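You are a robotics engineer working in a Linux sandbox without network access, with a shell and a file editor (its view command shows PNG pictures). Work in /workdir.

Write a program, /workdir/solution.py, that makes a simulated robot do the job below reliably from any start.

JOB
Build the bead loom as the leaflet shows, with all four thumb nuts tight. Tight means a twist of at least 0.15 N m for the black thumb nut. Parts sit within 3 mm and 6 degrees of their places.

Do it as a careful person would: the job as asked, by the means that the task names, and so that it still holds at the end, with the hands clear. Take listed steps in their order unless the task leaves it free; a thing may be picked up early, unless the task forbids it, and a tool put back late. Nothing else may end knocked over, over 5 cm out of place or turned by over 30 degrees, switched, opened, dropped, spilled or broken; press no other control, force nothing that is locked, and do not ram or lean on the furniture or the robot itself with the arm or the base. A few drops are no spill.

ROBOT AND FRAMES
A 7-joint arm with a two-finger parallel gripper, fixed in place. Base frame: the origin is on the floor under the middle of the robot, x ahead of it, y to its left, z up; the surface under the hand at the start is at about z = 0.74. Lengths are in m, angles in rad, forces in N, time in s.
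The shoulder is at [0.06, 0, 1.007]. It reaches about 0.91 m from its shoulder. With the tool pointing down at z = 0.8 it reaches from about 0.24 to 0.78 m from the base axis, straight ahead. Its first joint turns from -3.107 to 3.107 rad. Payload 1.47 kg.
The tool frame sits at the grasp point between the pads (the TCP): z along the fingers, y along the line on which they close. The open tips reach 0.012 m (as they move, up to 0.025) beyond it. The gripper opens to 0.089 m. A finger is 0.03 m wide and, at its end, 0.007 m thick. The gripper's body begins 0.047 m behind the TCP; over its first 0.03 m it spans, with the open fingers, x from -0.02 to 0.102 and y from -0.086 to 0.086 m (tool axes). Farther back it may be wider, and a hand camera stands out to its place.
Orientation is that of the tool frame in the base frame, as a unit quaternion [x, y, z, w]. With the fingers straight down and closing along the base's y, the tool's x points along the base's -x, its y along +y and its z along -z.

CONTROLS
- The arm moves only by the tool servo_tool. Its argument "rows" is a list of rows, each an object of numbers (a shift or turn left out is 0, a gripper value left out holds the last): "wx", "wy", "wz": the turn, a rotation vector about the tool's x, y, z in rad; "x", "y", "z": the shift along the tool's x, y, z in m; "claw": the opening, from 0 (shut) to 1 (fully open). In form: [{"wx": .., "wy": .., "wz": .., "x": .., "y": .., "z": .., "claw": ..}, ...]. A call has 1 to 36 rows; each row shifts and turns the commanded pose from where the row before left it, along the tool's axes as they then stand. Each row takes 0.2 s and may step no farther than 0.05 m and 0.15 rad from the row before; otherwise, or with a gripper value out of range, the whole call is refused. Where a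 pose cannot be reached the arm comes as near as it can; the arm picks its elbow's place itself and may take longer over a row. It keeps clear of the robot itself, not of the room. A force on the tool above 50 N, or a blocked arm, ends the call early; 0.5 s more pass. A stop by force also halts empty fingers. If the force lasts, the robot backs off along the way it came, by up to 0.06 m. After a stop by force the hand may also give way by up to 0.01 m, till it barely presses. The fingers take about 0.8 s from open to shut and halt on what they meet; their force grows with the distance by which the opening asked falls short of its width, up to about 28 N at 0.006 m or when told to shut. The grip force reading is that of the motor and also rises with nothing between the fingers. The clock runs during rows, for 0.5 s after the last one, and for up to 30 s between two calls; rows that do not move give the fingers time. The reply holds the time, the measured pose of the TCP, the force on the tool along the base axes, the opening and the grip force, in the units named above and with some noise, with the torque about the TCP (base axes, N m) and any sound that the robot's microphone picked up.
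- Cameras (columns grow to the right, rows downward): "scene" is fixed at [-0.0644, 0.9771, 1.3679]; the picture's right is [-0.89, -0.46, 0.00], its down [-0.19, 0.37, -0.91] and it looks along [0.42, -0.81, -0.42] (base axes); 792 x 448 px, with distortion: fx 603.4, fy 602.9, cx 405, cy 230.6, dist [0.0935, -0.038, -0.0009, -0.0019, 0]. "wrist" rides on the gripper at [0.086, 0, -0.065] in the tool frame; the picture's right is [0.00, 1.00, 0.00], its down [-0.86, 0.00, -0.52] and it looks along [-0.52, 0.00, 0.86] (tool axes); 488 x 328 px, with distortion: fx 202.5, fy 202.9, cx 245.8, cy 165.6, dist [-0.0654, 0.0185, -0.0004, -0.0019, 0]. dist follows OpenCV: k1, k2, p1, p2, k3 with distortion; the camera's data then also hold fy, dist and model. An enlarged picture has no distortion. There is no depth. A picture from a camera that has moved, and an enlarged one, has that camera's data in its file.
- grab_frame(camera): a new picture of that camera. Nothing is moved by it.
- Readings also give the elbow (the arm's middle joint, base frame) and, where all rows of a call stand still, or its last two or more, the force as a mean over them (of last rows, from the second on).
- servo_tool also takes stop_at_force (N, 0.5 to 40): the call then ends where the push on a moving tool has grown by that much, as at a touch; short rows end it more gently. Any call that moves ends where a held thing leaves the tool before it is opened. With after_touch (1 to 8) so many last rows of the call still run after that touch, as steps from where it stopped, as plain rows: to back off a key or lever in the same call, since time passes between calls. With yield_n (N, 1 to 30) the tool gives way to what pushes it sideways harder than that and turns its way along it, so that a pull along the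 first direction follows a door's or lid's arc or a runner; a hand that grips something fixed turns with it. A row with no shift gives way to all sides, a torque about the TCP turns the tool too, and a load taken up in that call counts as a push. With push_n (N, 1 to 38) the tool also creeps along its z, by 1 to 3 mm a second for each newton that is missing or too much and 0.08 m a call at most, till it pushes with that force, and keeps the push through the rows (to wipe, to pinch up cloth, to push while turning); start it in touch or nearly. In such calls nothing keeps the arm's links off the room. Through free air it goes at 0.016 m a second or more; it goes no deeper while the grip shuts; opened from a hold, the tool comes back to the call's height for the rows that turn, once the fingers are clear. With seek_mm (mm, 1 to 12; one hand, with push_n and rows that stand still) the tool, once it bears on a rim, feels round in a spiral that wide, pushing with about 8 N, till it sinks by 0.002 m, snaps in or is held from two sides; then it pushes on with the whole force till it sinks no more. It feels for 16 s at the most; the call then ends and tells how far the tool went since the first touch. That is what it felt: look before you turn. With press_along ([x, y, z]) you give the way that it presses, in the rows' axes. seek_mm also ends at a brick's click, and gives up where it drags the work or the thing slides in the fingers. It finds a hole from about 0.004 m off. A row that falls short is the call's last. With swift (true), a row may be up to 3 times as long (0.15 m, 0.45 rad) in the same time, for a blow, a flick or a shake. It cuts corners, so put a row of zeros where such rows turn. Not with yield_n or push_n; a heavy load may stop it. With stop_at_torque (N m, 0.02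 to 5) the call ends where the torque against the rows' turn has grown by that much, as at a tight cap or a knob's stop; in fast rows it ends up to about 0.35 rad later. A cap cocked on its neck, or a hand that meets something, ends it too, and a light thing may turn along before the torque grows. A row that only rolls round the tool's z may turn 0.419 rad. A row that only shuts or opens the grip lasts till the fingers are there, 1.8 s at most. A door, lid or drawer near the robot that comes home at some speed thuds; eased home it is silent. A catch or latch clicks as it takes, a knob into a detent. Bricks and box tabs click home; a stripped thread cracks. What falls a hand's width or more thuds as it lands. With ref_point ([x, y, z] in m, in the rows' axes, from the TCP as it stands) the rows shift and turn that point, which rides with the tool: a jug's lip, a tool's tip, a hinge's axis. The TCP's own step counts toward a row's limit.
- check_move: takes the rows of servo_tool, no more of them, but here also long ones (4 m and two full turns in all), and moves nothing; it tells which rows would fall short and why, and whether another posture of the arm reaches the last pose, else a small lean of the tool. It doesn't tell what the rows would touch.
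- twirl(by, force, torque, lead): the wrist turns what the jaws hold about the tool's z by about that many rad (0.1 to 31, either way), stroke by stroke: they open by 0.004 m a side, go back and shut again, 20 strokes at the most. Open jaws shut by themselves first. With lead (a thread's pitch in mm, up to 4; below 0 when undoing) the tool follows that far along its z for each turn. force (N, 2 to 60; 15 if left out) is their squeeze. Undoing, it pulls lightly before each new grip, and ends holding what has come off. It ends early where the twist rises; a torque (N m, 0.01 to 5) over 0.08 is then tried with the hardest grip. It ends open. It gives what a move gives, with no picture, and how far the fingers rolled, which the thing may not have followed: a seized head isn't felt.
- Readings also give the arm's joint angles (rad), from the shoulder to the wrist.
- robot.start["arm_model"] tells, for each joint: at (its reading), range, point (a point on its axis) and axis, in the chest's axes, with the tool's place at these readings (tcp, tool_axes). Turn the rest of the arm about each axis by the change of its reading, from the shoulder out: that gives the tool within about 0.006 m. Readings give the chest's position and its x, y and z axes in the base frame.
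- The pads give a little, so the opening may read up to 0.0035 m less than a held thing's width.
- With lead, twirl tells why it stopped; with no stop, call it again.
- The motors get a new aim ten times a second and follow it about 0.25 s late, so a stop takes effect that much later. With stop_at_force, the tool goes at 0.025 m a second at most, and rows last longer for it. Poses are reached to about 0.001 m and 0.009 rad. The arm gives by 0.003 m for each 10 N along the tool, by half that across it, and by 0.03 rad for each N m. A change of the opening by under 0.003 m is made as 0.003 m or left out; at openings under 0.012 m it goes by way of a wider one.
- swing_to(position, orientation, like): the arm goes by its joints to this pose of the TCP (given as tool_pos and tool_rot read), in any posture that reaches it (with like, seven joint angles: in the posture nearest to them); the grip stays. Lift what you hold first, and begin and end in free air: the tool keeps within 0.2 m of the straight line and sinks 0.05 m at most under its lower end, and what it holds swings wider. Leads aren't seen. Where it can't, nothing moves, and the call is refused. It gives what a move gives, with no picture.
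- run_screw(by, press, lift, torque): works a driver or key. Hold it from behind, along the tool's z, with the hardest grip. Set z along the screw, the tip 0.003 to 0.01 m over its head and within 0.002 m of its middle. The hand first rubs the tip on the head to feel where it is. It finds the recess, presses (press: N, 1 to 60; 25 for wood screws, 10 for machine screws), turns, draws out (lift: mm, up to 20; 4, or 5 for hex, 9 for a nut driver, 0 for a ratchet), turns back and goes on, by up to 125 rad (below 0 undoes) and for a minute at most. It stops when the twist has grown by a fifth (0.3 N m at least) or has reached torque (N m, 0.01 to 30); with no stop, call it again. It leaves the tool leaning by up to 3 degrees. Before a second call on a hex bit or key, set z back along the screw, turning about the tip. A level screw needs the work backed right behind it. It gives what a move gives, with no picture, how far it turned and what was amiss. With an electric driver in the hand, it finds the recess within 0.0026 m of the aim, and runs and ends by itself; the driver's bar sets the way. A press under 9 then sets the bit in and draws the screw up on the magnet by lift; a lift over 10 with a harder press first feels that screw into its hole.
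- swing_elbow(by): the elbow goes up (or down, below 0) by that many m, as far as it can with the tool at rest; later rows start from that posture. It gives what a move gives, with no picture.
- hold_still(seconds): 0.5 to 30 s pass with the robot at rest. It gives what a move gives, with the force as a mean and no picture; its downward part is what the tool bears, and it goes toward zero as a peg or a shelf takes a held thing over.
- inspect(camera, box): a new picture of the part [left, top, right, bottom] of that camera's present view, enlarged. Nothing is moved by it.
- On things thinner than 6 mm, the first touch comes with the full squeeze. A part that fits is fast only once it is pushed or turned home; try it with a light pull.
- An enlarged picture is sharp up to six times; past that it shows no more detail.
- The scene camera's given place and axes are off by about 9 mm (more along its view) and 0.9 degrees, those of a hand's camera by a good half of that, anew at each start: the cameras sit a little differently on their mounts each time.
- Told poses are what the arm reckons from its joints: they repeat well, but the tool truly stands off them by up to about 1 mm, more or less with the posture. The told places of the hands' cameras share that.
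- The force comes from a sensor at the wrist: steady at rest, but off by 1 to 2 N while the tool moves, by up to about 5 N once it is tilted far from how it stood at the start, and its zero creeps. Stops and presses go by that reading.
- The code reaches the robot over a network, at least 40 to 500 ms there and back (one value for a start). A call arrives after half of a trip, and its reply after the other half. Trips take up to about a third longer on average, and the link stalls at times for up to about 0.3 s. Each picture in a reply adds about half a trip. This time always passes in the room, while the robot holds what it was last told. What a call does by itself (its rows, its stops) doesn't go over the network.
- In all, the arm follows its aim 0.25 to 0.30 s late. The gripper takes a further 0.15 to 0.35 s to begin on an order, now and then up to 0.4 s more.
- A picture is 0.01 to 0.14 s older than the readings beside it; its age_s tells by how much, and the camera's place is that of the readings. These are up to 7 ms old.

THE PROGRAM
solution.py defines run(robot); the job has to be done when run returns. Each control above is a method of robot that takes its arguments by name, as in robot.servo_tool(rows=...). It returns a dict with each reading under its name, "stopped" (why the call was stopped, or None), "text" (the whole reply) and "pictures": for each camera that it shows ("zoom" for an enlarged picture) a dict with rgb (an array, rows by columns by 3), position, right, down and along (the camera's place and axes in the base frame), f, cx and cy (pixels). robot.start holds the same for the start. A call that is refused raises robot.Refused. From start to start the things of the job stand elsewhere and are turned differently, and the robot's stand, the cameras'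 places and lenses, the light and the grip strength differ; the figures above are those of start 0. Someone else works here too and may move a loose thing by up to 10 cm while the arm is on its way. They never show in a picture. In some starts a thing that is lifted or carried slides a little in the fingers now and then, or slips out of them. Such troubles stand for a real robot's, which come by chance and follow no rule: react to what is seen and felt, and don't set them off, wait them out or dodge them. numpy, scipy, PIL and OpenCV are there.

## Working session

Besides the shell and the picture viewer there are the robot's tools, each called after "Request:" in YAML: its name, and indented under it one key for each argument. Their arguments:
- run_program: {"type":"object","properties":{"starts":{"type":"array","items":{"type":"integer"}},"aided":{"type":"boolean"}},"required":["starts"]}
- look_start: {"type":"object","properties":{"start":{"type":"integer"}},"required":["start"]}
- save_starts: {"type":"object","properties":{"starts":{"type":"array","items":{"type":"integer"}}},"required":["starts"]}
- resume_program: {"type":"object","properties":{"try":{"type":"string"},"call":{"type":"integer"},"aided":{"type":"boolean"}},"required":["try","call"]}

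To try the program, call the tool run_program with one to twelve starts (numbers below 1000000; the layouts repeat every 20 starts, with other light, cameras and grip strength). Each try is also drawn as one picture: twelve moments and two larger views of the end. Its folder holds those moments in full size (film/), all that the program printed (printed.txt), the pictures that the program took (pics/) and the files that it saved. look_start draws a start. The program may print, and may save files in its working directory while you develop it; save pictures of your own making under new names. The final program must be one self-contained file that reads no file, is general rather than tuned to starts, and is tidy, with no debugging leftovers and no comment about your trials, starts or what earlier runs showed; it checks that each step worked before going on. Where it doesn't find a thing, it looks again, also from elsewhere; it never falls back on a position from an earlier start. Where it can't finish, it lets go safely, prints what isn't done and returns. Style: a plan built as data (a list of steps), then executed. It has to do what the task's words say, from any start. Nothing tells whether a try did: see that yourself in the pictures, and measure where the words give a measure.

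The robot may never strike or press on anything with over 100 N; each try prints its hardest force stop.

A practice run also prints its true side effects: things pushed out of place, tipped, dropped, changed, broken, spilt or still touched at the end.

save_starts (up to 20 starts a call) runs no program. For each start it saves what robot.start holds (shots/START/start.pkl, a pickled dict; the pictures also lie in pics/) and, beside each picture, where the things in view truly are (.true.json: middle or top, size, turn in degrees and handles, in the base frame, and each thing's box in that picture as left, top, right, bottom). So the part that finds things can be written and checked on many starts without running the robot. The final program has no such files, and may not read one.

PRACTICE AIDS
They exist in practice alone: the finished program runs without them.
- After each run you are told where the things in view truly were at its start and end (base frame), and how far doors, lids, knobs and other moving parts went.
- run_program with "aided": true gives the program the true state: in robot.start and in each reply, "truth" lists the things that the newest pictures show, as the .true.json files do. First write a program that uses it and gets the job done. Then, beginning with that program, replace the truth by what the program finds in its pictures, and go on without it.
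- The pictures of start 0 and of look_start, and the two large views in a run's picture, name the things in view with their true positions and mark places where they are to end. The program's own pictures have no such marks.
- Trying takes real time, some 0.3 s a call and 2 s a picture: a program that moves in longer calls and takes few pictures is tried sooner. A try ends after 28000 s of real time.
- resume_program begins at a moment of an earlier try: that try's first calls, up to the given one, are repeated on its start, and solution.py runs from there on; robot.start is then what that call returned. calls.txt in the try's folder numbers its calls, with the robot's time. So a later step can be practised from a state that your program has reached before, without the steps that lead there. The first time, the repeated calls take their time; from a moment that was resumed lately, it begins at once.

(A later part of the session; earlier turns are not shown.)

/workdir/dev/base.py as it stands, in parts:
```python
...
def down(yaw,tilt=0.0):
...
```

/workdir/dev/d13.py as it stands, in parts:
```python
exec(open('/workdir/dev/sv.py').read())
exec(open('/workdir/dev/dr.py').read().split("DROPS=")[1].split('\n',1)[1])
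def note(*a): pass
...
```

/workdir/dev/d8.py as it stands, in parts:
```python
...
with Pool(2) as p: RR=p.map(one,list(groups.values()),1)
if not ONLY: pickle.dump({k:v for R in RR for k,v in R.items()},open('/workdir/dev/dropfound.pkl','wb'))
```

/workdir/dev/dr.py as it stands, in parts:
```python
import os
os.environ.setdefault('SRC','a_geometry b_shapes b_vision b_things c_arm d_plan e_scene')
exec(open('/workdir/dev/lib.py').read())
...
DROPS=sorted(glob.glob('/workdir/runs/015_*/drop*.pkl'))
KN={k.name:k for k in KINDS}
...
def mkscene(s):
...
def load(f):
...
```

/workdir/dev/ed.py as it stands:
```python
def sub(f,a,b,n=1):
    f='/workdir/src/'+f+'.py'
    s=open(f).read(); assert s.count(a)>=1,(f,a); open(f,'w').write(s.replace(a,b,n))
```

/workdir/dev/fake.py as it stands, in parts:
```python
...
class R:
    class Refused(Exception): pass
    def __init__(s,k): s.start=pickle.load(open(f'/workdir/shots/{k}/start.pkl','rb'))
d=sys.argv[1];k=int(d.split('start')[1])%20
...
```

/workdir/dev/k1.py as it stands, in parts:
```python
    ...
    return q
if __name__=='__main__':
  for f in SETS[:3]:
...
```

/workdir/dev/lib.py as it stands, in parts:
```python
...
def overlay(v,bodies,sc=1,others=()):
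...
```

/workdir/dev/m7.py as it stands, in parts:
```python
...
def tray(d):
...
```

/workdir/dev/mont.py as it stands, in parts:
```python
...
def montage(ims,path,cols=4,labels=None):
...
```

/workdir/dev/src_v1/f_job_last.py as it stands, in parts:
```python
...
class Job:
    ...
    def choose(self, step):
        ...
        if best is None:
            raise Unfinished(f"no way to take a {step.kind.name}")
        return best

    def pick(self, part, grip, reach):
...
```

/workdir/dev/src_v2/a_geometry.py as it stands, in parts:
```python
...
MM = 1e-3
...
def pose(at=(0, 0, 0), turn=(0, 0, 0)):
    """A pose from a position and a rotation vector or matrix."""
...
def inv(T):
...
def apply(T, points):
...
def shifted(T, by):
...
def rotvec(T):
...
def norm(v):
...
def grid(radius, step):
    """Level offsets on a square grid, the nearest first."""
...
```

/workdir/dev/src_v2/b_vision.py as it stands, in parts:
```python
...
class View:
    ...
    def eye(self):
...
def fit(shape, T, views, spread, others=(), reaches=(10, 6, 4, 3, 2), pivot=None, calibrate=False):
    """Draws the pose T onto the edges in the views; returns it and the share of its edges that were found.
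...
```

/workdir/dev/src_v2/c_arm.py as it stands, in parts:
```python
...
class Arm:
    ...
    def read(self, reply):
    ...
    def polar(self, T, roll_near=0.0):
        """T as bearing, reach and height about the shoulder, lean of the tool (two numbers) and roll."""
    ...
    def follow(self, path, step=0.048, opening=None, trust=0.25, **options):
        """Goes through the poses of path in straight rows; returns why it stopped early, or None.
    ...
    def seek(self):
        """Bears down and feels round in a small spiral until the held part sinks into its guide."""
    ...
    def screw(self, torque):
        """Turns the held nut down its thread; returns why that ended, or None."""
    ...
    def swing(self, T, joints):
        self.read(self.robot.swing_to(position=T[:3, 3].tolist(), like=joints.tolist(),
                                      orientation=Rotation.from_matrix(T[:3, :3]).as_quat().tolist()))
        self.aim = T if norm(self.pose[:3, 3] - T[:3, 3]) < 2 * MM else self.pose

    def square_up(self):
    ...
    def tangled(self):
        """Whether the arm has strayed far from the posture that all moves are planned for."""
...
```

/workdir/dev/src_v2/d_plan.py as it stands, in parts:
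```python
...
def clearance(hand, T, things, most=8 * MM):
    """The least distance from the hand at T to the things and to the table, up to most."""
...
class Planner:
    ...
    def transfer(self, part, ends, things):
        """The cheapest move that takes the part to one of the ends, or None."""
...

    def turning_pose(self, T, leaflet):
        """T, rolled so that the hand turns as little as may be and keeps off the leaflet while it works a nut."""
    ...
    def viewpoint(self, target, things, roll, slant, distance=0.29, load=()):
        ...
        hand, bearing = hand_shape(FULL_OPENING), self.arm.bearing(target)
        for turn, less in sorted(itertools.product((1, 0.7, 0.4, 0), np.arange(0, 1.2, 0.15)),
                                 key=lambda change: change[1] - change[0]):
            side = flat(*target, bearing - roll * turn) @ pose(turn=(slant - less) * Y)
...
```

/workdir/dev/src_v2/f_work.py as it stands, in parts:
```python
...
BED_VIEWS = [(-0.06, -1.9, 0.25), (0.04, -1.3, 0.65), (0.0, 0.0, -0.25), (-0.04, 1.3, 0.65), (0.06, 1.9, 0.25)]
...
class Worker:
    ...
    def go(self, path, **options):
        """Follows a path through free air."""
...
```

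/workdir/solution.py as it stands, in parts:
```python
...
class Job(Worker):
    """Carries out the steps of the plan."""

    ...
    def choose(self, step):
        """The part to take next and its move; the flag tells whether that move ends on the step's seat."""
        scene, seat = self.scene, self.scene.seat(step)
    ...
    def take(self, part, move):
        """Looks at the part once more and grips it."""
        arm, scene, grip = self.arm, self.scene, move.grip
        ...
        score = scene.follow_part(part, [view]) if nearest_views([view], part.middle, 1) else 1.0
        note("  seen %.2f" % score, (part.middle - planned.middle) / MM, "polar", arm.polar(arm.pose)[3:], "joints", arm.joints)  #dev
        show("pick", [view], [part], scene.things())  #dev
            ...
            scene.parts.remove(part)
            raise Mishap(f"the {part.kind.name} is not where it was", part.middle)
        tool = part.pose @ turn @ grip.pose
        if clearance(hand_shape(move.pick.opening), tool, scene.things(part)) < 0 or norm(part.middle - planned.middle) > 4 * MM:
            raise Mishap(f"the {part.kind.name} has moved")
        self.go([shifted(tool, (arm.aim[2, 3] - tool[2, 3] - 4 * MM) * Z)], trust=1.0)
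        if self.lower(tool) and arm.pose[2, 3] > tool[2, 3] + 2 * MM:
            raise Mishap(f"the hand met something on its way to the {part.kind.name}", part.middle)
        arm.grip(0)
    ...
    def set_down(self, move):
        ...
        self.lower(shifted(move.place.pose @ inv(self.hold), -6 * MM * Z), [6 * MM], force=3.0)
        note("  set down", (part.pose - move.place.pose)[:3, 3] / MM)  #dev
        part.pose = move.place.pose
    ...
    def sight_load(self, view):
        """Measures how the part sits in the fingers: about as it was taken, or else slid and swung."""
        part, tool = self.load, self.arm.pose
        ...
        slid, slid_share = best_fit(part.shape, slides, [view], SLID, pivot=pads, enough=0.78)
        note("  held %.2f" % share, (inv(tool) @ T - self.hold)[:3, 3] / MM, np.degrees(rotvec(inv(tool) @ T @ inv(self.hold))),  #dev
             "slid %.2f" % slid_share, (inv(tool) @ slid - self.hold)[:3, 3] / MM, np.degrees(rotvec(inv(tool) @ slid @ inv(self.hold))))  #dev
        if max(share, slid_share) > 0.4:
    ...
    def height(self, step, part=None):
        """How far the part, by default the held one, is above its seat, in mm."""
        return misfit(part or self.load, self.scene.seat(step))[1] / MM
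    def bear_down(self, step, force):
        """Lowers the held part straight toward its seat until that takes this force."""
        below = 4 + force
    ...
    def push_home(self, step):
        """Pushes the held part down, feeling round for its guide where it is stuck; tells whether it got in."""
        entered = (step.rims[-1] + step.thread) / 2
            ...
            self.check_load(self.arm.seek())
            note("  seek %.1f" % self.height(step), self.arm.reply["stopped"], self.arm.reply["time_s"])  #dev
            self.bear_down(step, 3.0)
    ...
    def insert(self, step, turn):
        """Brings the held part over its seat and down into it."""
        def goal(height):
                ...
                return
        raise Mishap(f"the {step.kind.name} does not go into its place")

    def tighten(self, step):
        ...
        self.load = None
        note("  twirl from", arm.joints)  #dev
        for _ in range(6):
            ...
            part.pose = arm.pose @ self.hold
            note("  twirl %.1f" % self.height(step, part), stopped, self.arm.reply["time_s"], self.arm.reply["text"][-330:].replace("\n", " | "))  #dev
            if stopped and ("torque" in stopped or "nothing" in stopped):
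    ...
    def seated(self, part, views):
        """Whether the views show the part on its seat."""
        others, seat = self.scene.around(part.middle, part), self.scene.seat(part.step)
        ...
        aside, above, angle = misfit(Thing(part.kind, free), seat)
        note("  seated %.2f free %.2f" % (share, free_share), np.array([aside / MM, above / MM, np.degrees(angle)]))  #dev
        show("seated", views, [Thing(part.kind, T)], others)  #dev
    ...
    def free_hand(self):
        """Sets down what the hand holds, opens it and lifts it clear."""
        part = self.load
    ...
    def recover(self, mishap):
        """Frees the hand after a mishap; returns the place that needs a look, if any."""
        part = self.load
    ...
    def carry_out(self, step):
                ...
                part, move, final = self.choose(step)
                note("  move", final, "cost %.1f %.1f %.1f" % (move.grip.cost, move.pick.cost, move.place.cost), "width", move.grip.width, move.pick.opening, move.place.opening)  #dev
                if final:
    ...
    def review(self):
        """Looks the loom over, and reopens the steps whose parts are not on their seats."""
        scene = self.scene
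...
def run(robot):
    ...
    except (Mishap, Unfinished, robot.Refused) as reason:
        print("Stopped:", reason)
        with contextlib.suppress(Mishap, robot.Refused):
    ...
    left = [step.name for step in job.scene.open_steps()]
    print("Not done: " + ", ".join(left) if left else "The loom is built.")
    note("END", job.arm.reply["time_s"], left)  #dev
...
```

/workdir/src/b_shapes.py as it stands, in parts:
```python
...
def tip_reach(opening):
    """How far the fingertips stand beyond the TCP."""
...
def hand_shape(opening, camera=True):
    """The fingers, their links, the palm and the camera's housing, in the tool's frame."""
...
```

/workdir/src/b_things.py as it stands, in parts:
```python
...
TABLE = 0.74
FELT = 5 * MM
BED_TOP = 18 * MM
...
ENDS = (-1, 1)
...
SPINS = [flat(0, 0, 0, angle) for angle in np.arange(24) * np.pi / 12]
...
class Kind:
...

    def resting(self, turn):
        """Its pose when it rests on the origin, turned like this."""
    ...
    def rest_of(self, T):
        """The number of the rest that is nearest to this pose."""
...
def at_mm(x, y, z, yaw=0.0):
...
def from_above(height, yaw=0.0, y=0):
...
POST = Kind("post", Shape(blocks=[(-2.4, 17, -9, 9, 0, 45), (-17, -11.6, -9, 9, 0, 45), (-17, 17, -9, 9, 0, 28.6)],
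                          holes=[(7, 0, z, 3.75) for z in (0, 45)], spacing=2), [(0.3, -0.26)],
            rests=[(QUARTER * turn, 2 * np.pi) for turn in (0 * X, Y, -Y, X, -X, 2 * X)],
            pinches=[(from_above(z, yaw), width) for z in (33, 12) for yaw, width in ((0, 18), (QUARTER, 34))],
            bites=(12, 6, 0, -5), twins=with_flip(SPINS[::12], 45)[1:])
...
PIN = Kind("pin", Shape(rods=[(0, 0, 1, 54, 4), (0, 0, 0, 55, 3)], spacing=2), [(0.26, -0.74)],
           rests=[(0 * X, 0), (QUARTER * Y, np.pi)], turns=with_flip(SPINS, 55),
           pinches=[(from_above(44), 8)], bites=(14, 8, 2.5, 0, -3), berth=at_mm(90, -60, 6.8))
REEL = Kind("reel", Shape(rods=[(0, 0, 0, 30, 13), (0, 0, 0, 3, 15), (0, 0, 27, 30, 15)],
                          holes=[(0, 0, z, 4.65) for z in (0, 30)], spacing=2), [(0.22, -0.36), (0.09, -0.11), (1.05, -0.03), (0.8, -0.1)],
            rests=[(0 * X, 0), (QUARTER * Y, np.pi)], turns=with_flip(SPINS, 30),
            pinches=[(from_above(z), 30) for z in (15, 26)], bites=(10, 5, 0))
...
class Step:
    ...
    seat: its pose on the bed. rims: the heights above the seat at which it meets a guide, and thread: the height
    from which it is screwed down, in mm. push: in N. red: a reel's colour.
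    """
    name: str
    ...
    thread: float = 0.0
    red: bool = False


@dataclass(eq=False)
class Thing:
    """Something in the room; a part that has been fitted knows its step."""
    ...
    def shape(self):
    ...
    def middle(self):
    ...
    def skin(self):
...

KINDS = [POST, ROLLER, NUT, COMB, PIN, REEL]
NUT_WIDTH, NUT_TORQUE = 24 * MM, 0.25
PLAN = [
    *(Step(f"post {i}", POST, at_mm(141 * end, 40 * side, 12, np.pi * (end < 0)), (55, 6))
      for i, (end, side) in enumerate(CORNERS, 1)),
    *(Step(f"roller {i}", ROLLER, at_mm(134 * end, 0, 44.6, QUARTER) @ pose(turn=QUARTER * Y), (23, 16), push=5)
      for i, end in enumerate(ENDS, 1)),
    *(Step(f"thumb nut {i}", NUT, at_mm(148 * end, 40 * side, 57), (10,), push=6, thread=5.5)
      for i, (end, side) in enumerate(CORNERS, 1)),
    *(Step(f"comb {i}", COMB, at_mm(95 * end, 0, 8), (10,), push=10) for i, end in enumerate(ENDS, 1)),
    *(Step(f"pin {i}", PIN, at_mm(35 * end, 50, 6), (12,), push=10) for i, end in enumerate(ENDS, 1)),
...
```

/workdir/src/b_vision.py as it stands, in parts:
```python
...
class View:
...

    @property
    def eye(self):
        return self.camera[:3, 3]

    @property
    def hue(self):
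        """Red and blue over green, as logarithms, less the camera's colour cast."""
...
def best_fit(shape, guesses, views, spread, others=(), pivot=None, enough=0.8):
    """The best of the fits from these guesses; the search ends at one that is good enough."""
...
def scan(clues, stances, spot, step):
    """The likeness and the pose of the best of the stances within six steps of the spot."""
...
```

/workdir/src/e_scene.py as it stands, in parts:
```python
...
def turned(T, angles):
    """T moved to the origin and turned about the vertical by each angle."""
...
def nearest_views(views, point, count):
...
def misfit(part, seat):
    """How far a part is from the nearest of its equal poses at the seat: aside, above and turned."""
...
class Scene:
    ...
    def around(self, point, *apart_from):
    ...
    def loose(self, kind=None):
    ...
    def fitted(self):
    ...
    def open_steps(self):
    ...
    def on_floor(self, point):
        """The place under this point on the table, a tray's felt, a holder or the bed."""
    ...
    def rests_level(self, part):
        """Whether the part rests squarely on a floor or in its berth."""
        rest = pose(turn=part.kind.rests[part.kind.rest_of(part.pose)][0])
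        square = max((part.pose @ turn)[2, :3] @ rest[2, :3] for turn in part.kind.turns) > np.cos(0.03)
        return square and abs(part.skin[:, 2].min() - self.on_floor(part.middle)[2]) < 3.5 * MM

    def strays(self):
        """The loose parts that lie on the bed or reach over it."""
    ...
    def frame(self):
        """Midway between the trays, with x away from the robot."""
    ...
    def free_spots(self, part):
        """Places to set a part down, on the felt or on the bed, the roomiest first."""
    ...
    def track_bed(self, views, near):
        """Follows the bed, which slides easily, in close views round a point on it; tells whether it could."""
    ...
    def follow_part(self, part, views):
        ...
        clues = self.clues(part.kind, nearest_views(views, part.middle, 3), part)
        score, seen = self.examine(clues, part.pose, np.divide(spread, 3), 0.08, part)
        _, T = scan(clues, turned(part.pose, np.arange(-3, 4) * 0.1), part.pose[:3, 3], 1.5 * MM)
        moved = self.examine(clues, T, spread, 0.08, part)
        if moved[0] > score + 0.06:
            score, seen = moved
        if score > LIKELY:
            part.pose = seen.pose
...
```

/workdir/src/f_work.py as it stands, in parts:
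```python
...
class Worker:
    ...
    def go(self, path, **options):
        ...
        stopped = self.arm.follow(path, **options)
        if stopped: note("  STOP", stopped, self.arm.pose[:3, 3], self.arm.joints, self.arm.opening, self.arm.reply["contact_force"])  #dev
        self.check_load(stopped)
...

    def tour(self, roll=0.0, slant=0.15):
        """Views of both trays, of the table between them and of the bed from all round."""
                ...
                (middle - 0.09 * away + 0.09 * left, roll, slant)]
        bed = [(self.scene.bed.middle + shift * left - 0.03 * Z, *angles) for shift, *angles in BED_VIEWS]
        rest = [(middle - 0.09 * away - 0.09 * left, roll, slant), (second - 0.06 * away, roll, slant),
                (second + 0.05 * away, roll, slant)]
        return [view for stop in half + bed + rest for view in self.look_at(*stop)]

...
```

```bash
cd /workdir && cp -r src dev/src_v3 && cat > src/g_job.py <<'E'


# ---------------------------------------------------------------- the job

TRIES = 14
SLACK = 2.5
HELD = (2 * MM, 1.5 * MM, 0.5 * MM, 0.006, 0.02, 0.006)
SLID = (4 * MM, 1.5 * MM, 4 * MM, 0.02, 0.2, 0.02)
SEATED = (0.8 * MM, 0.8 * MM, 0.6 * MM, 0.01, 0.01, 0.02)
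ASKEW = (3 * MM, 3 * MM, 3 * MM, 0.05, 0.05, 0.05)


class Job(Worker):
    """Carries out the steps of the plan."""

    def __init__(self, robot):
        super().__init__(robot)
        self.tight = set()

    # ------------------------------------------------------------ choosing

    def candidates(self, step):
        """The loose parts that suit the step, those on the bed and near its seat first."""
        scene, seat = self.scene, self.scene.seat(step)[:3, 3]
        parts = sorted(scene.loose(step.kind), key=lambda part: (part not in scene.strays(), norm(part.middle - seat)))
        if step.kind is REEL and len(parts) > 1:
            return [max(parts, key=lambda part: part.redness if step.red else -part.redness)]
        return parts

    def claim(self, step):
        """Counts a loose part as fitted if it sits on the step's seat; tells whether one does."""
        for part in self.candidates(step):
            aside, above, angle = misfit(part, self.scene.seat(step))
            if max(aside, abs(above)) < SLACK * MM and angle < 0.085 and (step in self.tight or not step.thread):
                note("  claim", np.array([aside / MM, above / MM, np.degrees(angle)]))  #dev
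                part.step = step
                return True
        return False

    def choose(self, step):
        """The part to take next and its move; the flag tells whether that move ends on the step's seat."""
        scene, parts = self.scene, self.candidates(step)
        for stray in scene.strays():
            move = stray.kind is not step.kind and self.planner.clear_away(stray, scene)
            if move:
                return stray, move, False
        for part in parts:
            move, final = self.planner.advance(part, scene.seat(step), scene)
            if move:
                return part, move, final
        raise Mishap(f"no way to take a {step.kind.name}", parts[0].middle)

    # ------------------------------------------------------------ taking and letting go

    def take(self, part, move):
        """Looks at the part once more and grips it."""
        arm, scene, grip = self.arm, self.scene, move.grip
        turn, planned = inv(part.pose) @ move.pick.pose, Thing(part.kind, part.pose)
        self.travel(move.pick.pose @ grip.pose, move.pick.opening)
        view = self.snap(part.skin, 2.6)
        score = scene.follow_part(part, [view]) if nearest_views([view], part.middle, 1) else 1.0
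        note("  seen %.2f" % score, (part.middle - planned.middle) / MM, "polar", arm.polar(arm.pose)[3:], "joints", arm.joints)  #dev
        show("pick", [view], [part], scene.things())  #dev
        if score < LIKELY / 2:
            scene.parts.remove(part)
            raise Mishap(f"the {part.kind.name} is not where it was", part.middle)
        tool = part.pose @ turn @ grip.pose
        moved = norm(part.middle - planned.middle) > 4 * MM or norm(rotvec(inv(planned.pose) @ part.pose)) > 0.45
        if moved or clearance(hand_shape(move.pick.opening), tool, scene.things(part)) < 0:
            raise Mishap(f"the {part.kind.name} has moved")
        self.go([shifted(tool, (arm.aim[2, 3] - tool[2, 3] - 4 * MM) * Z)], trust=1.0)
        if self.lower(tool) and arm.pose[2, 3] > tool[2, 3] + 2 * MM:
            raise Mishap(f"the hand met something on its way to the {part.kind.name}", part.middle)
        arm.grip(0)
        error = inv(tool) @ arm.pose
        note("  grip", arm.opening / MM, "error", error[:3, 3] / MM, arm.reply["contact_force"])  #dev
        self.load, self.width = part, grip.width
        self.hold = inv(grip.pose @ pose(error[:3, 3] * (1, 0, 1), rotvec(error) * Y))
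        self.check_load()

    def release(self, opening):
        self.load = None
        self.arm.grip(opening)
        self.arm.aim = self.arm.pose
        self.rise()

    def set_down(self, move):
        """Brings the held part to a free place and lets it go where it touches."""
        part, place = self.load, move.place.pose
        self.travel(place @ inv(self.hold))
        self.sight_load(self.snap(part.skin, 2.3))
        self.go([shifted(place @ inv(self.hold), 0.012 * Z)], step=0.005, stop_at_force=8)
        self.lower(shifted(place @ inv(self.hold), -6 * MM * Z), [6 * MM], force=3.0)
        note("  set down", (part.pose - place)[:3, 3] / MM)  #dev
        part.pose = place
        self.release(move.place.opening)

    # ------------------------------------------------------------ fitting

    def sight_load(self, view):
        """Measures how the part sits in the fingers: about as it was taken, or else slid and swung."""
        part, tool = self.load, self.arm.pose
        pads = tool @ pose((tip_reach(self.width) - 6 * MM) * Z)
        T, share = fit(part.shape, part.pose, [view], HELD, pivot=pads)
        slides = [pads @ pose((x, 0, z), swing * Y) @ inv(pads) @ part.pose
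                  for swing in (0, -0.15, 0.15, -0.35, 0.35) for z in (0, 5 * MM, 10 * MM) for x in (0, -4 * MM, 4 * MM)]
        slid, slid_share = best_fit(part.shape, slides, [view], SLID, pivot=pads, enough=0.78)
        note("  held %.2f" % share, (inv(tool) @ T - self.hold)[:3, 3] / MM, np.degrees(rotvec(inv(tool) @ T @ inv(self.hold))),  #dev
             "slid %.2f" % slid_share, (inv(tool) @ slid - self.hold)[:3, 3] / MM, np.degrees(rotvec(inv(tool) @ slid @ inv(self.hold))))  #dev
        if max(share, slid_share) > 0.4:
            part.pose = slid if slid_share > share + 0.06 else T
            self.hold = inv(tool) @ part.pose

    def sight(self, step):
        """Measures the held part and the bed under it in one picture; tells whether the bed was made out."""
        scene, part = self.scene, self.load
        seat = scene.seat(step)[:3, 3]
        view = self.snap(np.vstack([part.skin, seat + grid(0.02, 0.02)]), 2.3)
        self.sight_load(view)
        tracked = scene.track_bed([view], seat)
        show("sight", [view], [part, scene.bed], scene.parts)  #dev
        return tracked

    def height(self, step, part=None):
        """How far the part, by default the held one, is above its seat, in mm."""
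        return misfit(part or self.load, self.scene.seat(step))[1] / MM

    def bear_down(self, step, force):
        """Lowers the held part straight toward its seat until that takes this force."""
        below = 4 + force
        marks = (*step.rims, step.thread, self.height(step))
        self.lower(shifted(self.arm.aim, -(self.height(step) + below) * MM * Z), [(mark + below) * MM for mark in marks], force)
        note("  bear", force, "%.1f" % self.height(step), self.arm.reply["contact_force"], self.arm.reply["stopped"] is not None)  #dev

    def push_home(self, step):
        """Pushes the held part down, feeling round for its guide where it is stuck; tells whether it got in."""
        entered = (step.rims[-1] + step.thread) / 2
        self.bear_down(step, 4.0)
        for _ in range(3):
            if self.height(step) > step.thread + 1.2:
                self.bear_down(step, step.push)
            stuck = self.height(step)
            if stuck < entered:
                break
            self.check_load(self.arm.seek())
            note("  seek %.1f" % self.height(step), self.arm.reply["stopped"], self.arm.reply["time_s"])  #dev
            self.bear_down(step, 3.0)
            if self.height(step) > stuck - 1.5:
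                break
        return -6 < self.height(step) < entered

    def insert(self, step, turn):
        """Brings the held part over its seat and down into it."""
        def goal(T):
            return self.scene.seat(step) @ T @ turn @ inv(self.hold)

        def above(height):
            return shifted(goal(np.eye(4)), height * MM * Z)

        for _ in range(3):
            self.travel(above(0))
            if not self.sight(step):
                self.find_bed()
                self.travel(above(0))
            self.go([above((self.arm.aim - above(2))[2, 3] / MM), above(step.rims[0] + 10)], step=0.005, stop_at_force=8)
            self.sight(step)
            first, *rest = [goal(T) for T in step.way_in] or [above(step.rims[0] + 6), above(step.rims[0] + 5)]
            self.go([first], trust=1.0)
            note("  above", self.arm.pose[:3, :3].T @ (self.arm.pose - first)[:3, 3] / MM)  #dev
            self.check_load(self.arm.follow(rest, stop_at_force=15))
            note("  way in %.1f" % self.height(step), self.arm.reply["stopped"], self.arm.reply["contact_force"])  #dev
            if self.push_home(step):
                return
        raise Mishap(f"the {step.kind.name} does not go into its place")

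    def tighten(self, step):
        """Runs the nut down; tells whether the twist asked for was reached."""
        part, arm = self.load, self.arm
        on_stud = pose(np.r_[part.middle[:2], part.middle[2] - part.shape.middle[2]])
        tool = self.planner.turning_pose(on_stud @ from_above(5.5) @ pose(-tip_reach(NUT_WIDTH) * Z), self.scene.leaflet)
        if norm((tool - arm.pose)[:3, 3]) > 4 * MM or norm(rotvec(inv(tool) @ arm.pose) * (1, 1, 0.1)) > 0.04:
            self.release(max(self.width, NUT_WIDTH) + 0.012)
            self.travel(tool)
            self.lower(tool)
            note("  regrip", (arm.pose - tool)[:3, 3] / MM)  #dev
            if arm.pose[2, 3] > tool[2, 3] + 3 * MM:
                return False
        self.load = None
        note("  twirl from", arm.joints)  #dev
        for _ in range(6):
            stopped = arm.screw(NUT_TORQUE) or ""
            note("  twirl %.1f" % ((arm.pose - tool)[2, 3] / MM), stopped, self.arm.reply["time_s"], self.arm.reply["text"][-330:].replace("\n", " | "))  #dev
            if "torque" in stopped:
                self.tight.add(step)
            if "torque" in stopped or "nothing" in stopped:
                break
        return step in self.tight

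    def seated(self, part, views):
        """Whether the views show the part on its seat."""
        others, seat = self.scene.around(part.middle, part), self.scene.seat(part.step)
        T, share = fit(part.shape, part.pose, views, SEATED, others, (5, 3, 2))
        raised = [shifted(part.pose, height * MM * Z) for height in (0, 4, 8)]
        free, free_share = best_fit(part.shape, raised, views, ASKEW, others, enough=1.0)
        aside, above, angle = misfit(Thing(part.kind, free), seat)
        note("  seated %.2f free %.2f" % (share, free_share), np.array([aside / MM, above / MM, np.degrees(angle)]))  #dev
        show("seated", views, [Thing(part.kind, T)], others)  #dev
        return share > 0.45 and (free_share < share + 0.1 or (np.hypot(aside, above) < 3 * MM and angle < 0.1))

    def fit_part(self, step, part, move):
        """Takes the part, fits it, and checks by feel and by sight that it is home."""
        scene = self.scene
        turn = inv(scene.seat(step)) @ move.place.pose
        aside, above, angle = misfit(part, scene.seat(step))
        engaged = aside < 2 * MM and above < (step.rims[-1] - 1) * MM and angle < 0.08
        self.tight.discard(step)
        self.take(part, move)
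        if not (engaged and self.push_home(step) and self.height(step) < step.thread + SLACK):
            self.insert(step, turn)
        home = self.tighten(step) if step.thread else self.height(step) < SLACK
        part.pose, part.step = scene.seat(step) @ turn, step
        self.release(max(move.place.opening, self.arm.opening))
        view = self.snap(np.vstack([part.skin, scene.seat(step)[:3, 3] + grid(0.02, 0.02)]), 2.3)
        scene.track_bed([view], scene.seat(step)[:3, 3])
        if not (home and self.seated(part, [view])):
            scene.parts.remove(part)
            raise Mishap(f"the {part.kind.name} may not be seated", part.middle)

    # ------------------------------------------------------------ the plan

    def free_hand(self):
        """Sets down what the hand holds, opens it and lifts it clear."""
        part = self.load
        if part is None:
            self.arm.grip(self.arm.opening + 6 * MM)
            return self.rise()
        self.rise()
        for spot in self.scene.free_spots(part)[:1]:
            self.travel(shifted(self.arm.aim, (spot - part.middle) * (1, 1, 0)))
        self.lower(shifted(self.arm.aim, (TABLE - 5 * MM - part.skin[:, 2].min()) * Z))
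        self.scene.parts.remove(part)
        self.release(self.width + 8 * MM)

    def recover(self, mishap):
        """Frees the hand after a mishap; returns the place that needs a look, if any."""
        part = self.load
        self.free_hand()
        if self.arm.tangled():
            note("  tangled", self.arm.joints)  #dev
            self.go_home()
        return part.middle if part else mishap.near

    def carry_out(self, step):
        note("==", step.name, self.arm.reply["time_s"])  #dev
        trouble = None
        for _ in range(TRIES):
            try:
                self.search(self.recover(trouble) if trouble else None)
                trouble = None
                if self.claim(step):
                    return
                part, move, final = self.choose(step)
                note("  move", final, "rest", part.kind.rest_of(part.pose), part.kind.rest_of(move.place.pose), "cost %.1f %.1f %.1f" % (move.grip.cost, move.pick.cost, move.place.cost), "width", move.grip.width, move.pick.opening, move.place.opening)  #dev
                if final:
                    return self.fit_part(step, part, move)
                self.take(part, move)
                self.set_down(move)
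            except Mishap as mishap:
                note("  MISHAP", mishap, mishap.near, self.arm.reply["time_s"])  #dev
                trouble = mishap
        raise Unfinished(f"{step.name}: {trouble or 'too many tries'}")

    def review(self):
        """Looks the loom over, and reopens the steps whose parts are not on their seats."""
        scene = self.scene
        views = [view for stop in self.bed_stops() for view in self.look_at(*stop)]
        scene.relocate_bed(views)
        uppermost = [part for part in scene.fitted() if part.kind not in (POST, PIN)]
        for part in [part for part in uppermost if not self.seated(part, nearest_views(views, part.middle, 3))]:
            note("review doubts", part.step.name)  #dev
            scene.parts.remove(part)
            self.search(part.middle)
            self.claim(part.step)

    def build(self):
        self.survey()
        for _ in range(3):
            for step in self.scene.open_steps():
                self.carry_out(step)
            note("== review", self.arm.reply["time_s"])  #dev
            with contextlib.suppress(Mishap):
                self.review()
            if not self.scene.open_steps():
                return


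def run(robot):
    job = Job(robot)
    try:
        job.build()
    except (Mishap, Unfinished, robot.Refused) as reason:
        print("Stopped:", reason)
        with contextlib.suppress(Mishap, robot.Refused):
            job.free_hand()
    left = [step.name for step in job.scene.open_steps()]
    print("Not done: " + ", ".join(left) if left else "The loom is built.")
    note("END", job.arm.reply["time_s"], left)  #dev
E
python - <<'E'
exec(open('/workdir/dev/ed.py').read())
sub('b_things','''    from which it is screwed down, in mm. push: in N. red: a reel's colour.
''','''    from which it is screwed down, in mm. push: in N. red: a reel's colour. way_in: poses relative to the seat by
    which it enters, if it doesn't go straight down.
''')
sub('b_things','''    red: bool = False
''','''    red: bool = False
    way_in: list = ()
''')
sub('b_things','''KINDS = [POST''','''def corner_first(aside, short, height, tilt=0.06):
    """A comb's pose over its slot, with its low corner so far aside, short of the slot's end and above its floor."""
    return at_mm(aside, 45 - short, height) @ pose(turn=-tilt * X) @ at_mm(0, -45, 0)


INTO_SLOT = [corner_first(0, 2.5, 16), *(corner_first(1.1 * np.sin(1.5 * i), 2.5, 12 - 0.4 * i) for i in range(14)),
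             *(corner_first(0, short, 6.5) for short in (2.5, 1, -0.5, -2, -2)),
             *(corner_first(0, -1.5, 6.5 - i / 2, 0.06 - 0.012 * i) for i in range(1, 6))]
KINDS = [POST''')
sub('b_things','''at_mm(95 * end, 0, 8), (10,), push=10) for i, end in enumerate(ENDS, 1)),''','''at_mm(95 * end, 0, 8), (10,), push=10, way_in=INTO_SLOT) for i, end in enumerate(ENDS, 1)),''')
sub('c_arm','''        self.read(self.robot.swing_to(position=T[:3, 3].tolist(), like=joints.tolist(),
                                      orientation=Rotation.from_matrix(T[:3, :3]).as_quat().tolist()))
        self.aim = T if norm(self.pose[:3, 3] - T[:3, 3]) < 2 * MM else self.pose
''','''        """Goes to T by the joints, in the posture nearest to these, if the arm can."""
        with contextlib.suppress(self.robot.Refused):
            self.read(self.robot.swing_to(position=T[:3, 3].tolist(), like=joints.tolist(),
                                          orientation=Rotation.from_matrix(T[:3, :3]).as_quat().tolist()))
            self.aim = T if norm(self.pose[:3, 3] - T[:3, 3]) < 2 * MM else self.pose
''')
sub('d_plan','''itertools.product((1, 0.7, 0.4, 0), np.arange(0, 1.2, 0.15)),
                                 key=lambda change: change[1] - change[0]):''','''itertools.product((1, 0.7, 0.4, 0), np.arange(-4, 8) * 0.15),
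                                 key=lambda change: abs(change[1] - 0.02) - change[0]):''')
sub('d_plan','''    def turning_pose(''','''    def restage(self, part, rest, spots, scene, suits=lambda staged: True):
        """The cheapest move that sets the part down in this rest on one of the spots, in a way that suits."""
        kind, moves = part.kind, []
        for spot in spots:
            poses = [pose(spot) @ spin @ kind.resting(kind.rests[rest][0]) for spin in SPINS[::2]]
            ends = [T @ turn for T in poses if suits(Thing(kind, T)) for turn in kind.turns]
            moves.append(self.transfer(part, ends, scene.things(part)) if ends else None)
        return min(filter(None, moves), key=lambda move: move.cost, default=None)

    def clear_away(self, part, scene):
        """A move that takes the part off the bed, or None."""
        spots = [spot for spot in scene.free_spots(part) if spot[2] < scene.bed.pose[2, 3] + 2 * FELT][:3]
        return next(filter(None, (self.restage(part, rest, spots, scene) for rest in part.kind.steady_rests)), None)

    def advance(self, part, seat, scene):
        """The next move on the part's way to the seat, or None, and whether it ends there.

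        Where no good grip serves both ends, the part is first set down in a handier rest, or so that it can be.
        """
        kind, rest = part.kind, part.kind.rest_of(part.pose)
        seats = [seat @ turn for turn in kind.turns]
        direct = self.transfer(part, seats, scene.things(part))
        handier = [number for number in kind.steady_rests if number < rest]
        if direct and (direct.place.cost < 4 or not handier):
            return direct, True
        spots = scene.free_spots(part)[:3]
        move = next(filter(None, (self.restage(part, number, spots, scene) for number in handier)), None)
        if move or direct:
            return move or direct, not move

        def leads_on(staged):
            things = scene.things(part)
            ends = [pose(spot) @ spin @ kind.resting(kind.rests[number][0]) @ turn
                    for number in handier for spot in spots[:1] for spin in SPINS[::2] for turn in kind.turns]
            return any(self.transfer(staged, goals, things) for goals in (ends, seats) if goals)

        moves = (self.restage(part, number, [spot], scene, leads_on) for number in kind.steady_rests for spot in spots)
        return next(filter(None, moves), None), False

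    def turning_pose(''')
sub('b_things','''    def resting(self''','''    @property
    def steady_rests(self):
        """The numbers of the rests in which it may be set down."""
        return range(self.berth is not None, len(self.rests) - (len(self.coils) if False else 0))

    def resting(self''')
sub('b_things',''', len(self.rests) - (len(self.coils) if False else 0))''',''', len(self.rests) - len(self.shape.coils))''')
sub('f_work','''    def tour(self''','''    def bed_stops(self):
        """Targets, rolls and slants for views of the bed from all round."""
        left = self.scene.frame()[:3, 1]
        return [(apply(self.scene.bed.pose, BED_TOP / 2 * Z) + shift * left, *angles) for shift, *angles in BED_VIEWS]

    def find_bed(self):
        if not self.scene.relocate_bed(self.look_round(self.scene.bed.middle)):
            raise Mishap("the bed cannot be made out")

    def tour(self''')
sub('f_work','''        bed = [(self.scene.bed.middle + shift * left - 0.03 * Z, *angles) for shift, *angles in BED_VIEWS]
''','')
sub('f_work','half + bed + rest','half + self.bed_stops() + rest')
sub('e_scene','''        """Whether the part rests squarely on a floor or in its berth."""
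        rest = pose(turn=part.kind.rests[part.kind.rest_of(part.pose)][0])
        square = max((part.pose @ turn)[2, :3] @ rest[2, :3] for turn in part.kind.turns) > np.cos(0.03)
        return square and abs(part.skin[:, 2].min() - self.on_floor(part.middle)[2]) < 3.5 * MM
''','''        """Whether the part rests squarely on a floor or in a hole."""
        rest = pose(turn=part.kind.rests[part.kind.rest_of(part.pose)][0])
        square = max((part.pose @ turn)[2, :3] @ rest[2, :3] for turn in part.kind.turns) > np.cos(0.03)
        return square and part.skin[:, 2].min() < self.on_floor(part.middle)[2] + 3.5 * MM

    def in_berth(self, part):
        berths = [tray.pose @ part.kind.berth for tray in self.trays if part.kind.berth is not None]
        return any(norm(misfit(part, berth)[:2]) < 4 * MM for berth in berths)
''')
sub('e_scene','''        score, seen = self.examine(clues, part.pose, np.divide(spread, 3), 0.08, part)
        _, T = scan(clues, turned(part.pose, np.arange(-3, 4) * 0.1), part.pose[:3, 3], 1.5 * MM)
        moved = self.examine(clues, T, spread, 0.08, part)
        if moved[0] > score + 0.06:
            score, seen = moved
''','''        bias = np.inf if len(part.shape.coils) else 0.08
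        score, seen = self.examine(clues, part.pose, np.divide(spread, 3), bias, part)
        if self.in_berth(part):
            score += LIKELY / 2
        else:
            _, T = scan(clues, turned(part.pose, np.arange(-3, 4) * 0.1), part.pose[:3, 3], 1.5 * MM)
            moved, found = self.examine(clues, T, spread, bias, part)
            if moved > score + 0.06:
                score, seen = moved, found
''')
E
export OMP_NUM_THREADS=1 OPENBLAS_NUM_THREADS=1; python dev/d13.py comb pin
cat > dev/p1.py <<'E'
# planner test on the dropped poses: python dev/p1.py [kind prefixes / ids]
import os
os.environ['SRC']='a_geometry b_shapes b_vision b_things c_arm d_plan e_scene f_work g_job'
exec(open('/workdir/dev/dr.py').read())
def show(*a): pass
from multiprocessing import Pool
class R:
    class Refused(Exception): pass
    def __init__(s,k): s.start=pickle.load(open(f'/workdir/shots/{k}/start.pkl','rb'))
FOUND=pickle.load(open('/workdir/dev/dropfound.pkl','rb'))
ONLY=sys.argv[1:]
def setup(f):
    d=pickle.load(open(f,'rb'));i=f.split('start')[1][:2]+'.'+f[-6:-4]
    if i not in FOUND: return None
    j=Job(R(int(i[:2])%20));j.scene=sc=mkscene(d['state']);step=PLAN[int(i[3:])]
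    sc.parts=[p for p in sc.parts if p.step or PLAN.index(next(s for s in PLAN if s.kind is p.kind))>=PLAN.index(next(s for s in PLAN if s.kind is step.kind))]
    part=Thing(KN[d['kind']],FOUND[i]);sc.parts.append(part)
    return i,j,step,part
def one(f):
    s=setup(f)
    if not s: return
    i,j,step,part=s;sc=j.scene
    if ONLY and i not in ONLY and part.kind.name[:3] not in ONLY: return
    t=time.time();out=[]
    where='z%.0f'%((sc.on_floor(part.middle)[2]-.74)/MM)+('' if sc.rests_level(part) else ' lean')
    for n in range(6):
        m,final=j.planner.advance(part,sc.seat(step),sc)
        r=part.kind.rest_of(part.pose)
        if m is None: out.append('r%d NONE'%r);break
        a,b=(np.degrees(np.arccos(-(T@m.grip.pose)[2,2])) for T in (m.pick.pose,m.place.pose))
        out.append('r%d w%.0f %.1f/%.1f/%.1f %.0f>%.0f'%(r,m.grip.width/MM,m.grip.cost,m.pick.cost,m.place.cost,a,b))
        if final: break
        part.pose=m.place.pose
    else: out.append('LOOP')
    print(i,part.kind.name[:5],where,' | '.join(out),'%.0fs'%(time.time()-t),flush=True)
if __name__=='__main__' and 'p1' in sys.argv[0]:
    with Pool(2) as p: p.map(one,DROPS,1)
E
time timeout 560 python dev/p1.py | sort -k2,2 -k1,1
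```

```text
59 comb 0.30 [-1.6  1.9 -0.6]
comb 11 score [0.252 0.297 0.364] err [-0.118  0.22  -0.268] [0.675 0.823 0.292]
pin 12 score [0.295 0.354 0.392] err [-0.09  -0.578  0.077] [0.614 0.792 0.262]
60.10 comb z0 lean r2 w58 1.6/3.8/11.7 16>70 | r1 w8 0.7/5.7/3.8 50>40 5s
60.11 comb z17 lean r0 w8 0.5/0.3/0.0 7>0 0s
61.10 comb z-0 lean r2 w58 2.2/2.6/13.6 10>80 | r1 w8 0.5/6.9/3.8 50>40 6s
61.11 comb z-1 lean r2 NONE 18s
62.11 comb z18 r2 w58 2.2/4.9/13.6 10>80 | r1 w8 0.7/5.8/3.8 50>40 2s
63.10 comb z5 r2 w58 2.2/2.5/13.6 10>80 | r1 w8 0.4/3.0/9.8 30>60 6s
63.11 comb z17 r0 w8 0.5/0.1/0.0 0>0 0s
64.10 comb z17 r0 w8 0.5/0.1/0.1 0>0 0s
65.11 comb z5 lean r2 w58 1.9/2.0/10.6 22>70 | r1 w8 0.5/0.1/0.0 0>0 | r1 w8 0.5/7.9/2.3 60>30 40s
66.10 comb z5 lean r2 NONE 13s
66.11 comb z18 r2 w58 1.5/1.9/1.4 0>0 | r2 w58 2.2/2.5/13.6 10>80 | r1 w8 0.6/3.8/5.7 40>50 9s
67.10 comb z-0 r0 w8 0.5/0.2/0.3 0>0 0s
67.11 comb z17 r0 w8 0.5/0.1/0.3 0>0 0s
68.10 comb z17 r0 w8 0.5/0.1/0.1 0>0 0s
68.11 comb z0 r2 w58 1.9/1.3/1.4 0>0 | r2 w58 2.2/2.4/13.6 10>80 | r1 w8 0.5/2.4/8.0 30>60 8s
69.10 comb z-0 lean r2 NONE 10s
70.10 comb z16 lean r2 w58 1.8/1.7/10.6 18>70 | r1 w8 0.7/5.8/4.0 50>40 4s
70.11 comb z17 lean r0 w8 0.5/0.2/0.0 7>0 0s
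60.13 pin z0 r1 NONE 9s
61.13 pin z17 r1 w8 3.0/8.1/3.8 50>40 0s
62.12 pin z0 r1 w8 2.9/0.2/0.5 0>0 | r1 w8 3.0/2.5/10.6 20>70 5s
62.13 pin z17 r0 w8 0.5/1.1/1.1 20>20 17s
63.12 pin z17 r0 w8 1.0/0.0/0.0 1>0 3s
63.13 pin z17 r0 w8 0.5/0.4/0.4 10>10 5s
64.13 pin z-0 r1 NONE 9s
65.12 pin z0 r1 w8 3.0/7.2/4.0 50>40 0s
65.13 pin z0 r1 NONE 15s
66.12 pin z17 r1 w8 3.5/4.1/5.9 40>50 0s
66.13 pin z18 r0 w8 0.5/0.0/0.0 0>0 0s
67.12 pin z16 r0 w8 0.5/0.4/0.4 10>10 4s
67.13 pin z-0 r1 w8 2.7/4.4/8.0 30>60 0s
68.12 pin z5 lean r1 w8 2.1/7.3/2.3 53>30 0s
68.13 pin z0 lean r1 w8 2.0/2.0/8.0 27>60 0s
70.12 pin z-0 lean r1 w8 2.0/2.3/10.5 11>70 2s
70.13 pin z4 lean r1 w8 2.3/1.9/7.9 24>60 4s
67.00 post z-0 r1 w18 1.2/5.2/5.7 40>50 | r0 w34 0.6/0.0/0.4 0>0 2s
67.01 post z17 r2 w18 0.6/0.0/0.1 0>0 | r2 w18 0.5/5.7/3.8 50>40 | r0 w18 0.4/0.1/0.0 0>0 16s
67.02 post z17 r0 w18 0.4/0.0/0.0 0>0 0s
67.03 post z-0 r2 w18 1.2/3.9/5.7 40>50 | r0 w18 0.4/0.0/0.0 0>0 1s
70.00 post z-1 r3 w34 1.4/5.8/3.8 50>40 | r0 w34 0.6/0.0/0.0 0>0 1s
70.01 post z-1 r4 w34 1.2/2.9/7.9 30>60 | r0 w34 0.6/0.0/0.1 0>0 1s
70.02 post z5 r0 w34 0.9/0.1/0.0 0>0 0s
70.03 post z5 r4 w34 1.7/7.7/3.8 50>40 0s
60.14 reel z18 r0 w30 1.2/0.0/0.1 0>0 0s
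60.15 reel z0 r0 w30 1.2/0.0/0.1 0>0 0s
61.14 reel z18 r0 w30 1.2/0.1/0.1 0>0 0s
61.15 reel z4 lean r1 w30 1.4/4.3/3.9 43>40 0s
62.14 reel z0 r0 w30 1.2/0.3/0.1 0>0 1s
62.15 reel z5 r0 w30 1.2/0.4/0.4 10>10 8s
63.14 reel z5 lean r1 w30 1.3/4.5/2.5 43>30 1s
63.15 reel z0 r0 w30 1.6/0.3/0.0 0>0 2s
64.14 reel z-0 r1 w30 2.0/5.7/3.8 50>40 0s
65.15 reel z5 r0 w30 1.2/0.4/0.4 10>10 8s
66.14 reel z-0 r1 w30 2.0/5.7/3.8 50>40 0s
66.15 reel z5 r0 w30 1.2/0.0/0.1 0>0 0s
67.14 reel z-0 r1 w30 2.0/5.7/3.8 50>40 0s
67.15 reel z-0 r1 w30 2.5/6.3/3.8 52>40 1s
68.14 reel z-0 r0 w30 1.2/0.0/0.1 0>0 0s
68.15 reel z-0 r1 w30 2.8/2.8/8.2 33>60 | r0 w30 1.3/0.0/0.0 0>0 6s
69.14 reel z5 r0 w30 1.4/0.1/0.0 0>0 1s
70.14 reel z17 r0 w30 1.2/0.0/0.1 0>0 0s
70.15 reel z-1 r1 w30 2.3/2.4/7.9 30>60 | r0 w30 1.3/0.0/0.0 0>0 10s
67.04 rolle z5 r0 w21 2.0/0.9/0.4 0>0 0s
67.05 rolle z5 r0 w21 1.5/3.0/0.6 10>10 1s
69.04 rolle z5 r0 w21 1.3/0.0/0.0 0>0 0s
69.05 rolle z0 lean r0 w21 1.3/0.5/0.0 7>0 0s
70.04 rolle z4 lean r0 w21 1.3/1.5/0.0 4>0 0s
70.05 rolle z5 r0 w21 1.3/1.3/0.0 0>0 0s
60.06 thumb z0 r0 w24 1.1/0.3/0.1 0>0 0s
60.07 thumb z18 lean r0 w24 1.1/0.0/0.1 0>0 0s
60.08 thumb z5 r0 w24 1.1/0.0/0.1 0>0 0s
61.06 thumb z18 lean r0 w24 1.1/0.0/0.1 0>0 0s
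61.07 thumb z-0 lean r1 w32 1.9/1.9/0.5 24>12 | r1 w24 3.1/3.4/13.7 28>80 19s
61.09 thumb z-1 r1 w32 3.6/1.6/0.0 14>2 | r1 w24 3.1/3.4/13.7 28>80 20s
64.06 thumb z-0 r0 w24 1.1/0.3/0.0 0>0 0s
64.07 thumb z5 r0 w24 1.1/0.0/0.0 0>0 0s
64.09 thumb z5 r0 w24 1.1/0.0/0.1 0>0 0s
65.06 thumb z5 r0 w24 1.1/0.1/0.1 0>0 0s
65.07 thumb z-0 r2 w32 1.7/4.5/4.3 30>42 | r1 w24 3.1/3.2/13.7 28>80 16s
65.08 thumb z5 r0 w24 1.6/0.0/0.1 0>0 0s
67.07 thumb z-0 r0 w24 1.1/0.1/0.0 0>0 0s
68.06 thumb z0 r0 w24 1.6/0.2/0.0 0>0 0s
68.08 thumb z5 lean r0 w24 1.1/0.0/0.1 0>0 0s
68.09 thumb z0 r0 w24 1.1/0.1/0.1 0>0 0s
69.06 thumb z5 lean r0 w24 1.6/0.3/0.6 5>10 1s
69.07 thumb z5 r0 w24 1.1/0.1/0.0 0>0 0s
69.08 thumb z0 r1 w32 1.4/0.1/0.1 2>2 | r1 w24 3.1/3.4/13.7 28>80 28s
70.07 thumb z4 r0 w24 1.1/0.1/0.0 0>0 0s
real	2m58.251s
user	5m41.301s
sys	0m3.097s
```

```bash
cd /workdir && export OMP_NUM_THREADS=1 OPENBLAS_NUM_THREADS=1; cat > dev/p2.py <<'E'
exec(open('/workdir/dev/dr.py').read())
FOUND=pickle.load(open('/workdir/dev/dropfound.pkl','rb'));ims=[];lab=[]
for f in DROPS:
    i=f.split('start')[1][:2]+'.'+f[-6:-4]
    if i in sys.argv:
        d=load(f);p=Thing(KN[d['kind']],FOUND[i]);sc=d['scene']
        print(i,p.middle,'r',norm(p.middle[:2]-(.06,0)),'frame',apply(inv(sc.frame()),p.middle),'leaflet',apply(inv(sc.leaflet.pose),p.middle),'up',p.pose[2,:3])
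        for v in (d['views'][1:2]+d['close'][1:2]): ims.append(overlay(v,[p],1,sc.things()));lab.append(i)
montage(ims,'/workdir/pics/c.png',4,lab)
E
python dev/p2.py 61.11 66.10 69.10 60.13 64.13 65.13
```

```text
60.13 [ 0.647 -0.197  0.745] r 0.6190936794261451 frame [ 0.184 -0.079  0.004] leaflet [-0.008 -0.12   0.   ] up [-1. -0.  0.]
61.11 [0.627 0.257 0.752] r 0.6223233959813315 frame [ 0.123 -0.184  0.012] leaflet [-0.046 -0.23  -0.012] up [-0.971 -0.043  0.236]
64.13 [0.387 0.566 0.744] r 0.6538507772152631 frame [0.163 0.143 0.005] leaflet [-0.009  0.123  0.   ] up [-1.  0.  0.]
65.13 [0.72  0.276 0.744] r 0.7151490079447198 frame [ 0.155 -0.132  0.004] leaflet [-0.011 -0.126 -0.001] up [-1. -0. -0.]
66.10 [0.648 0.135 0.753] r 0.6032652717440605 frame [ 0.051 -0.289  0.013] leaflet [-0.119 -0.304 -0.054] up [-0.997  0.009  0.082]
69.10 [0.734 0.334 0.75 ] r 0.7519939949519416 frame [ 0.152 -0.199  0.01 ] leaflet [-0.046 -0.23  -0.016] up [-0.982 -0.036 -0.187]
```

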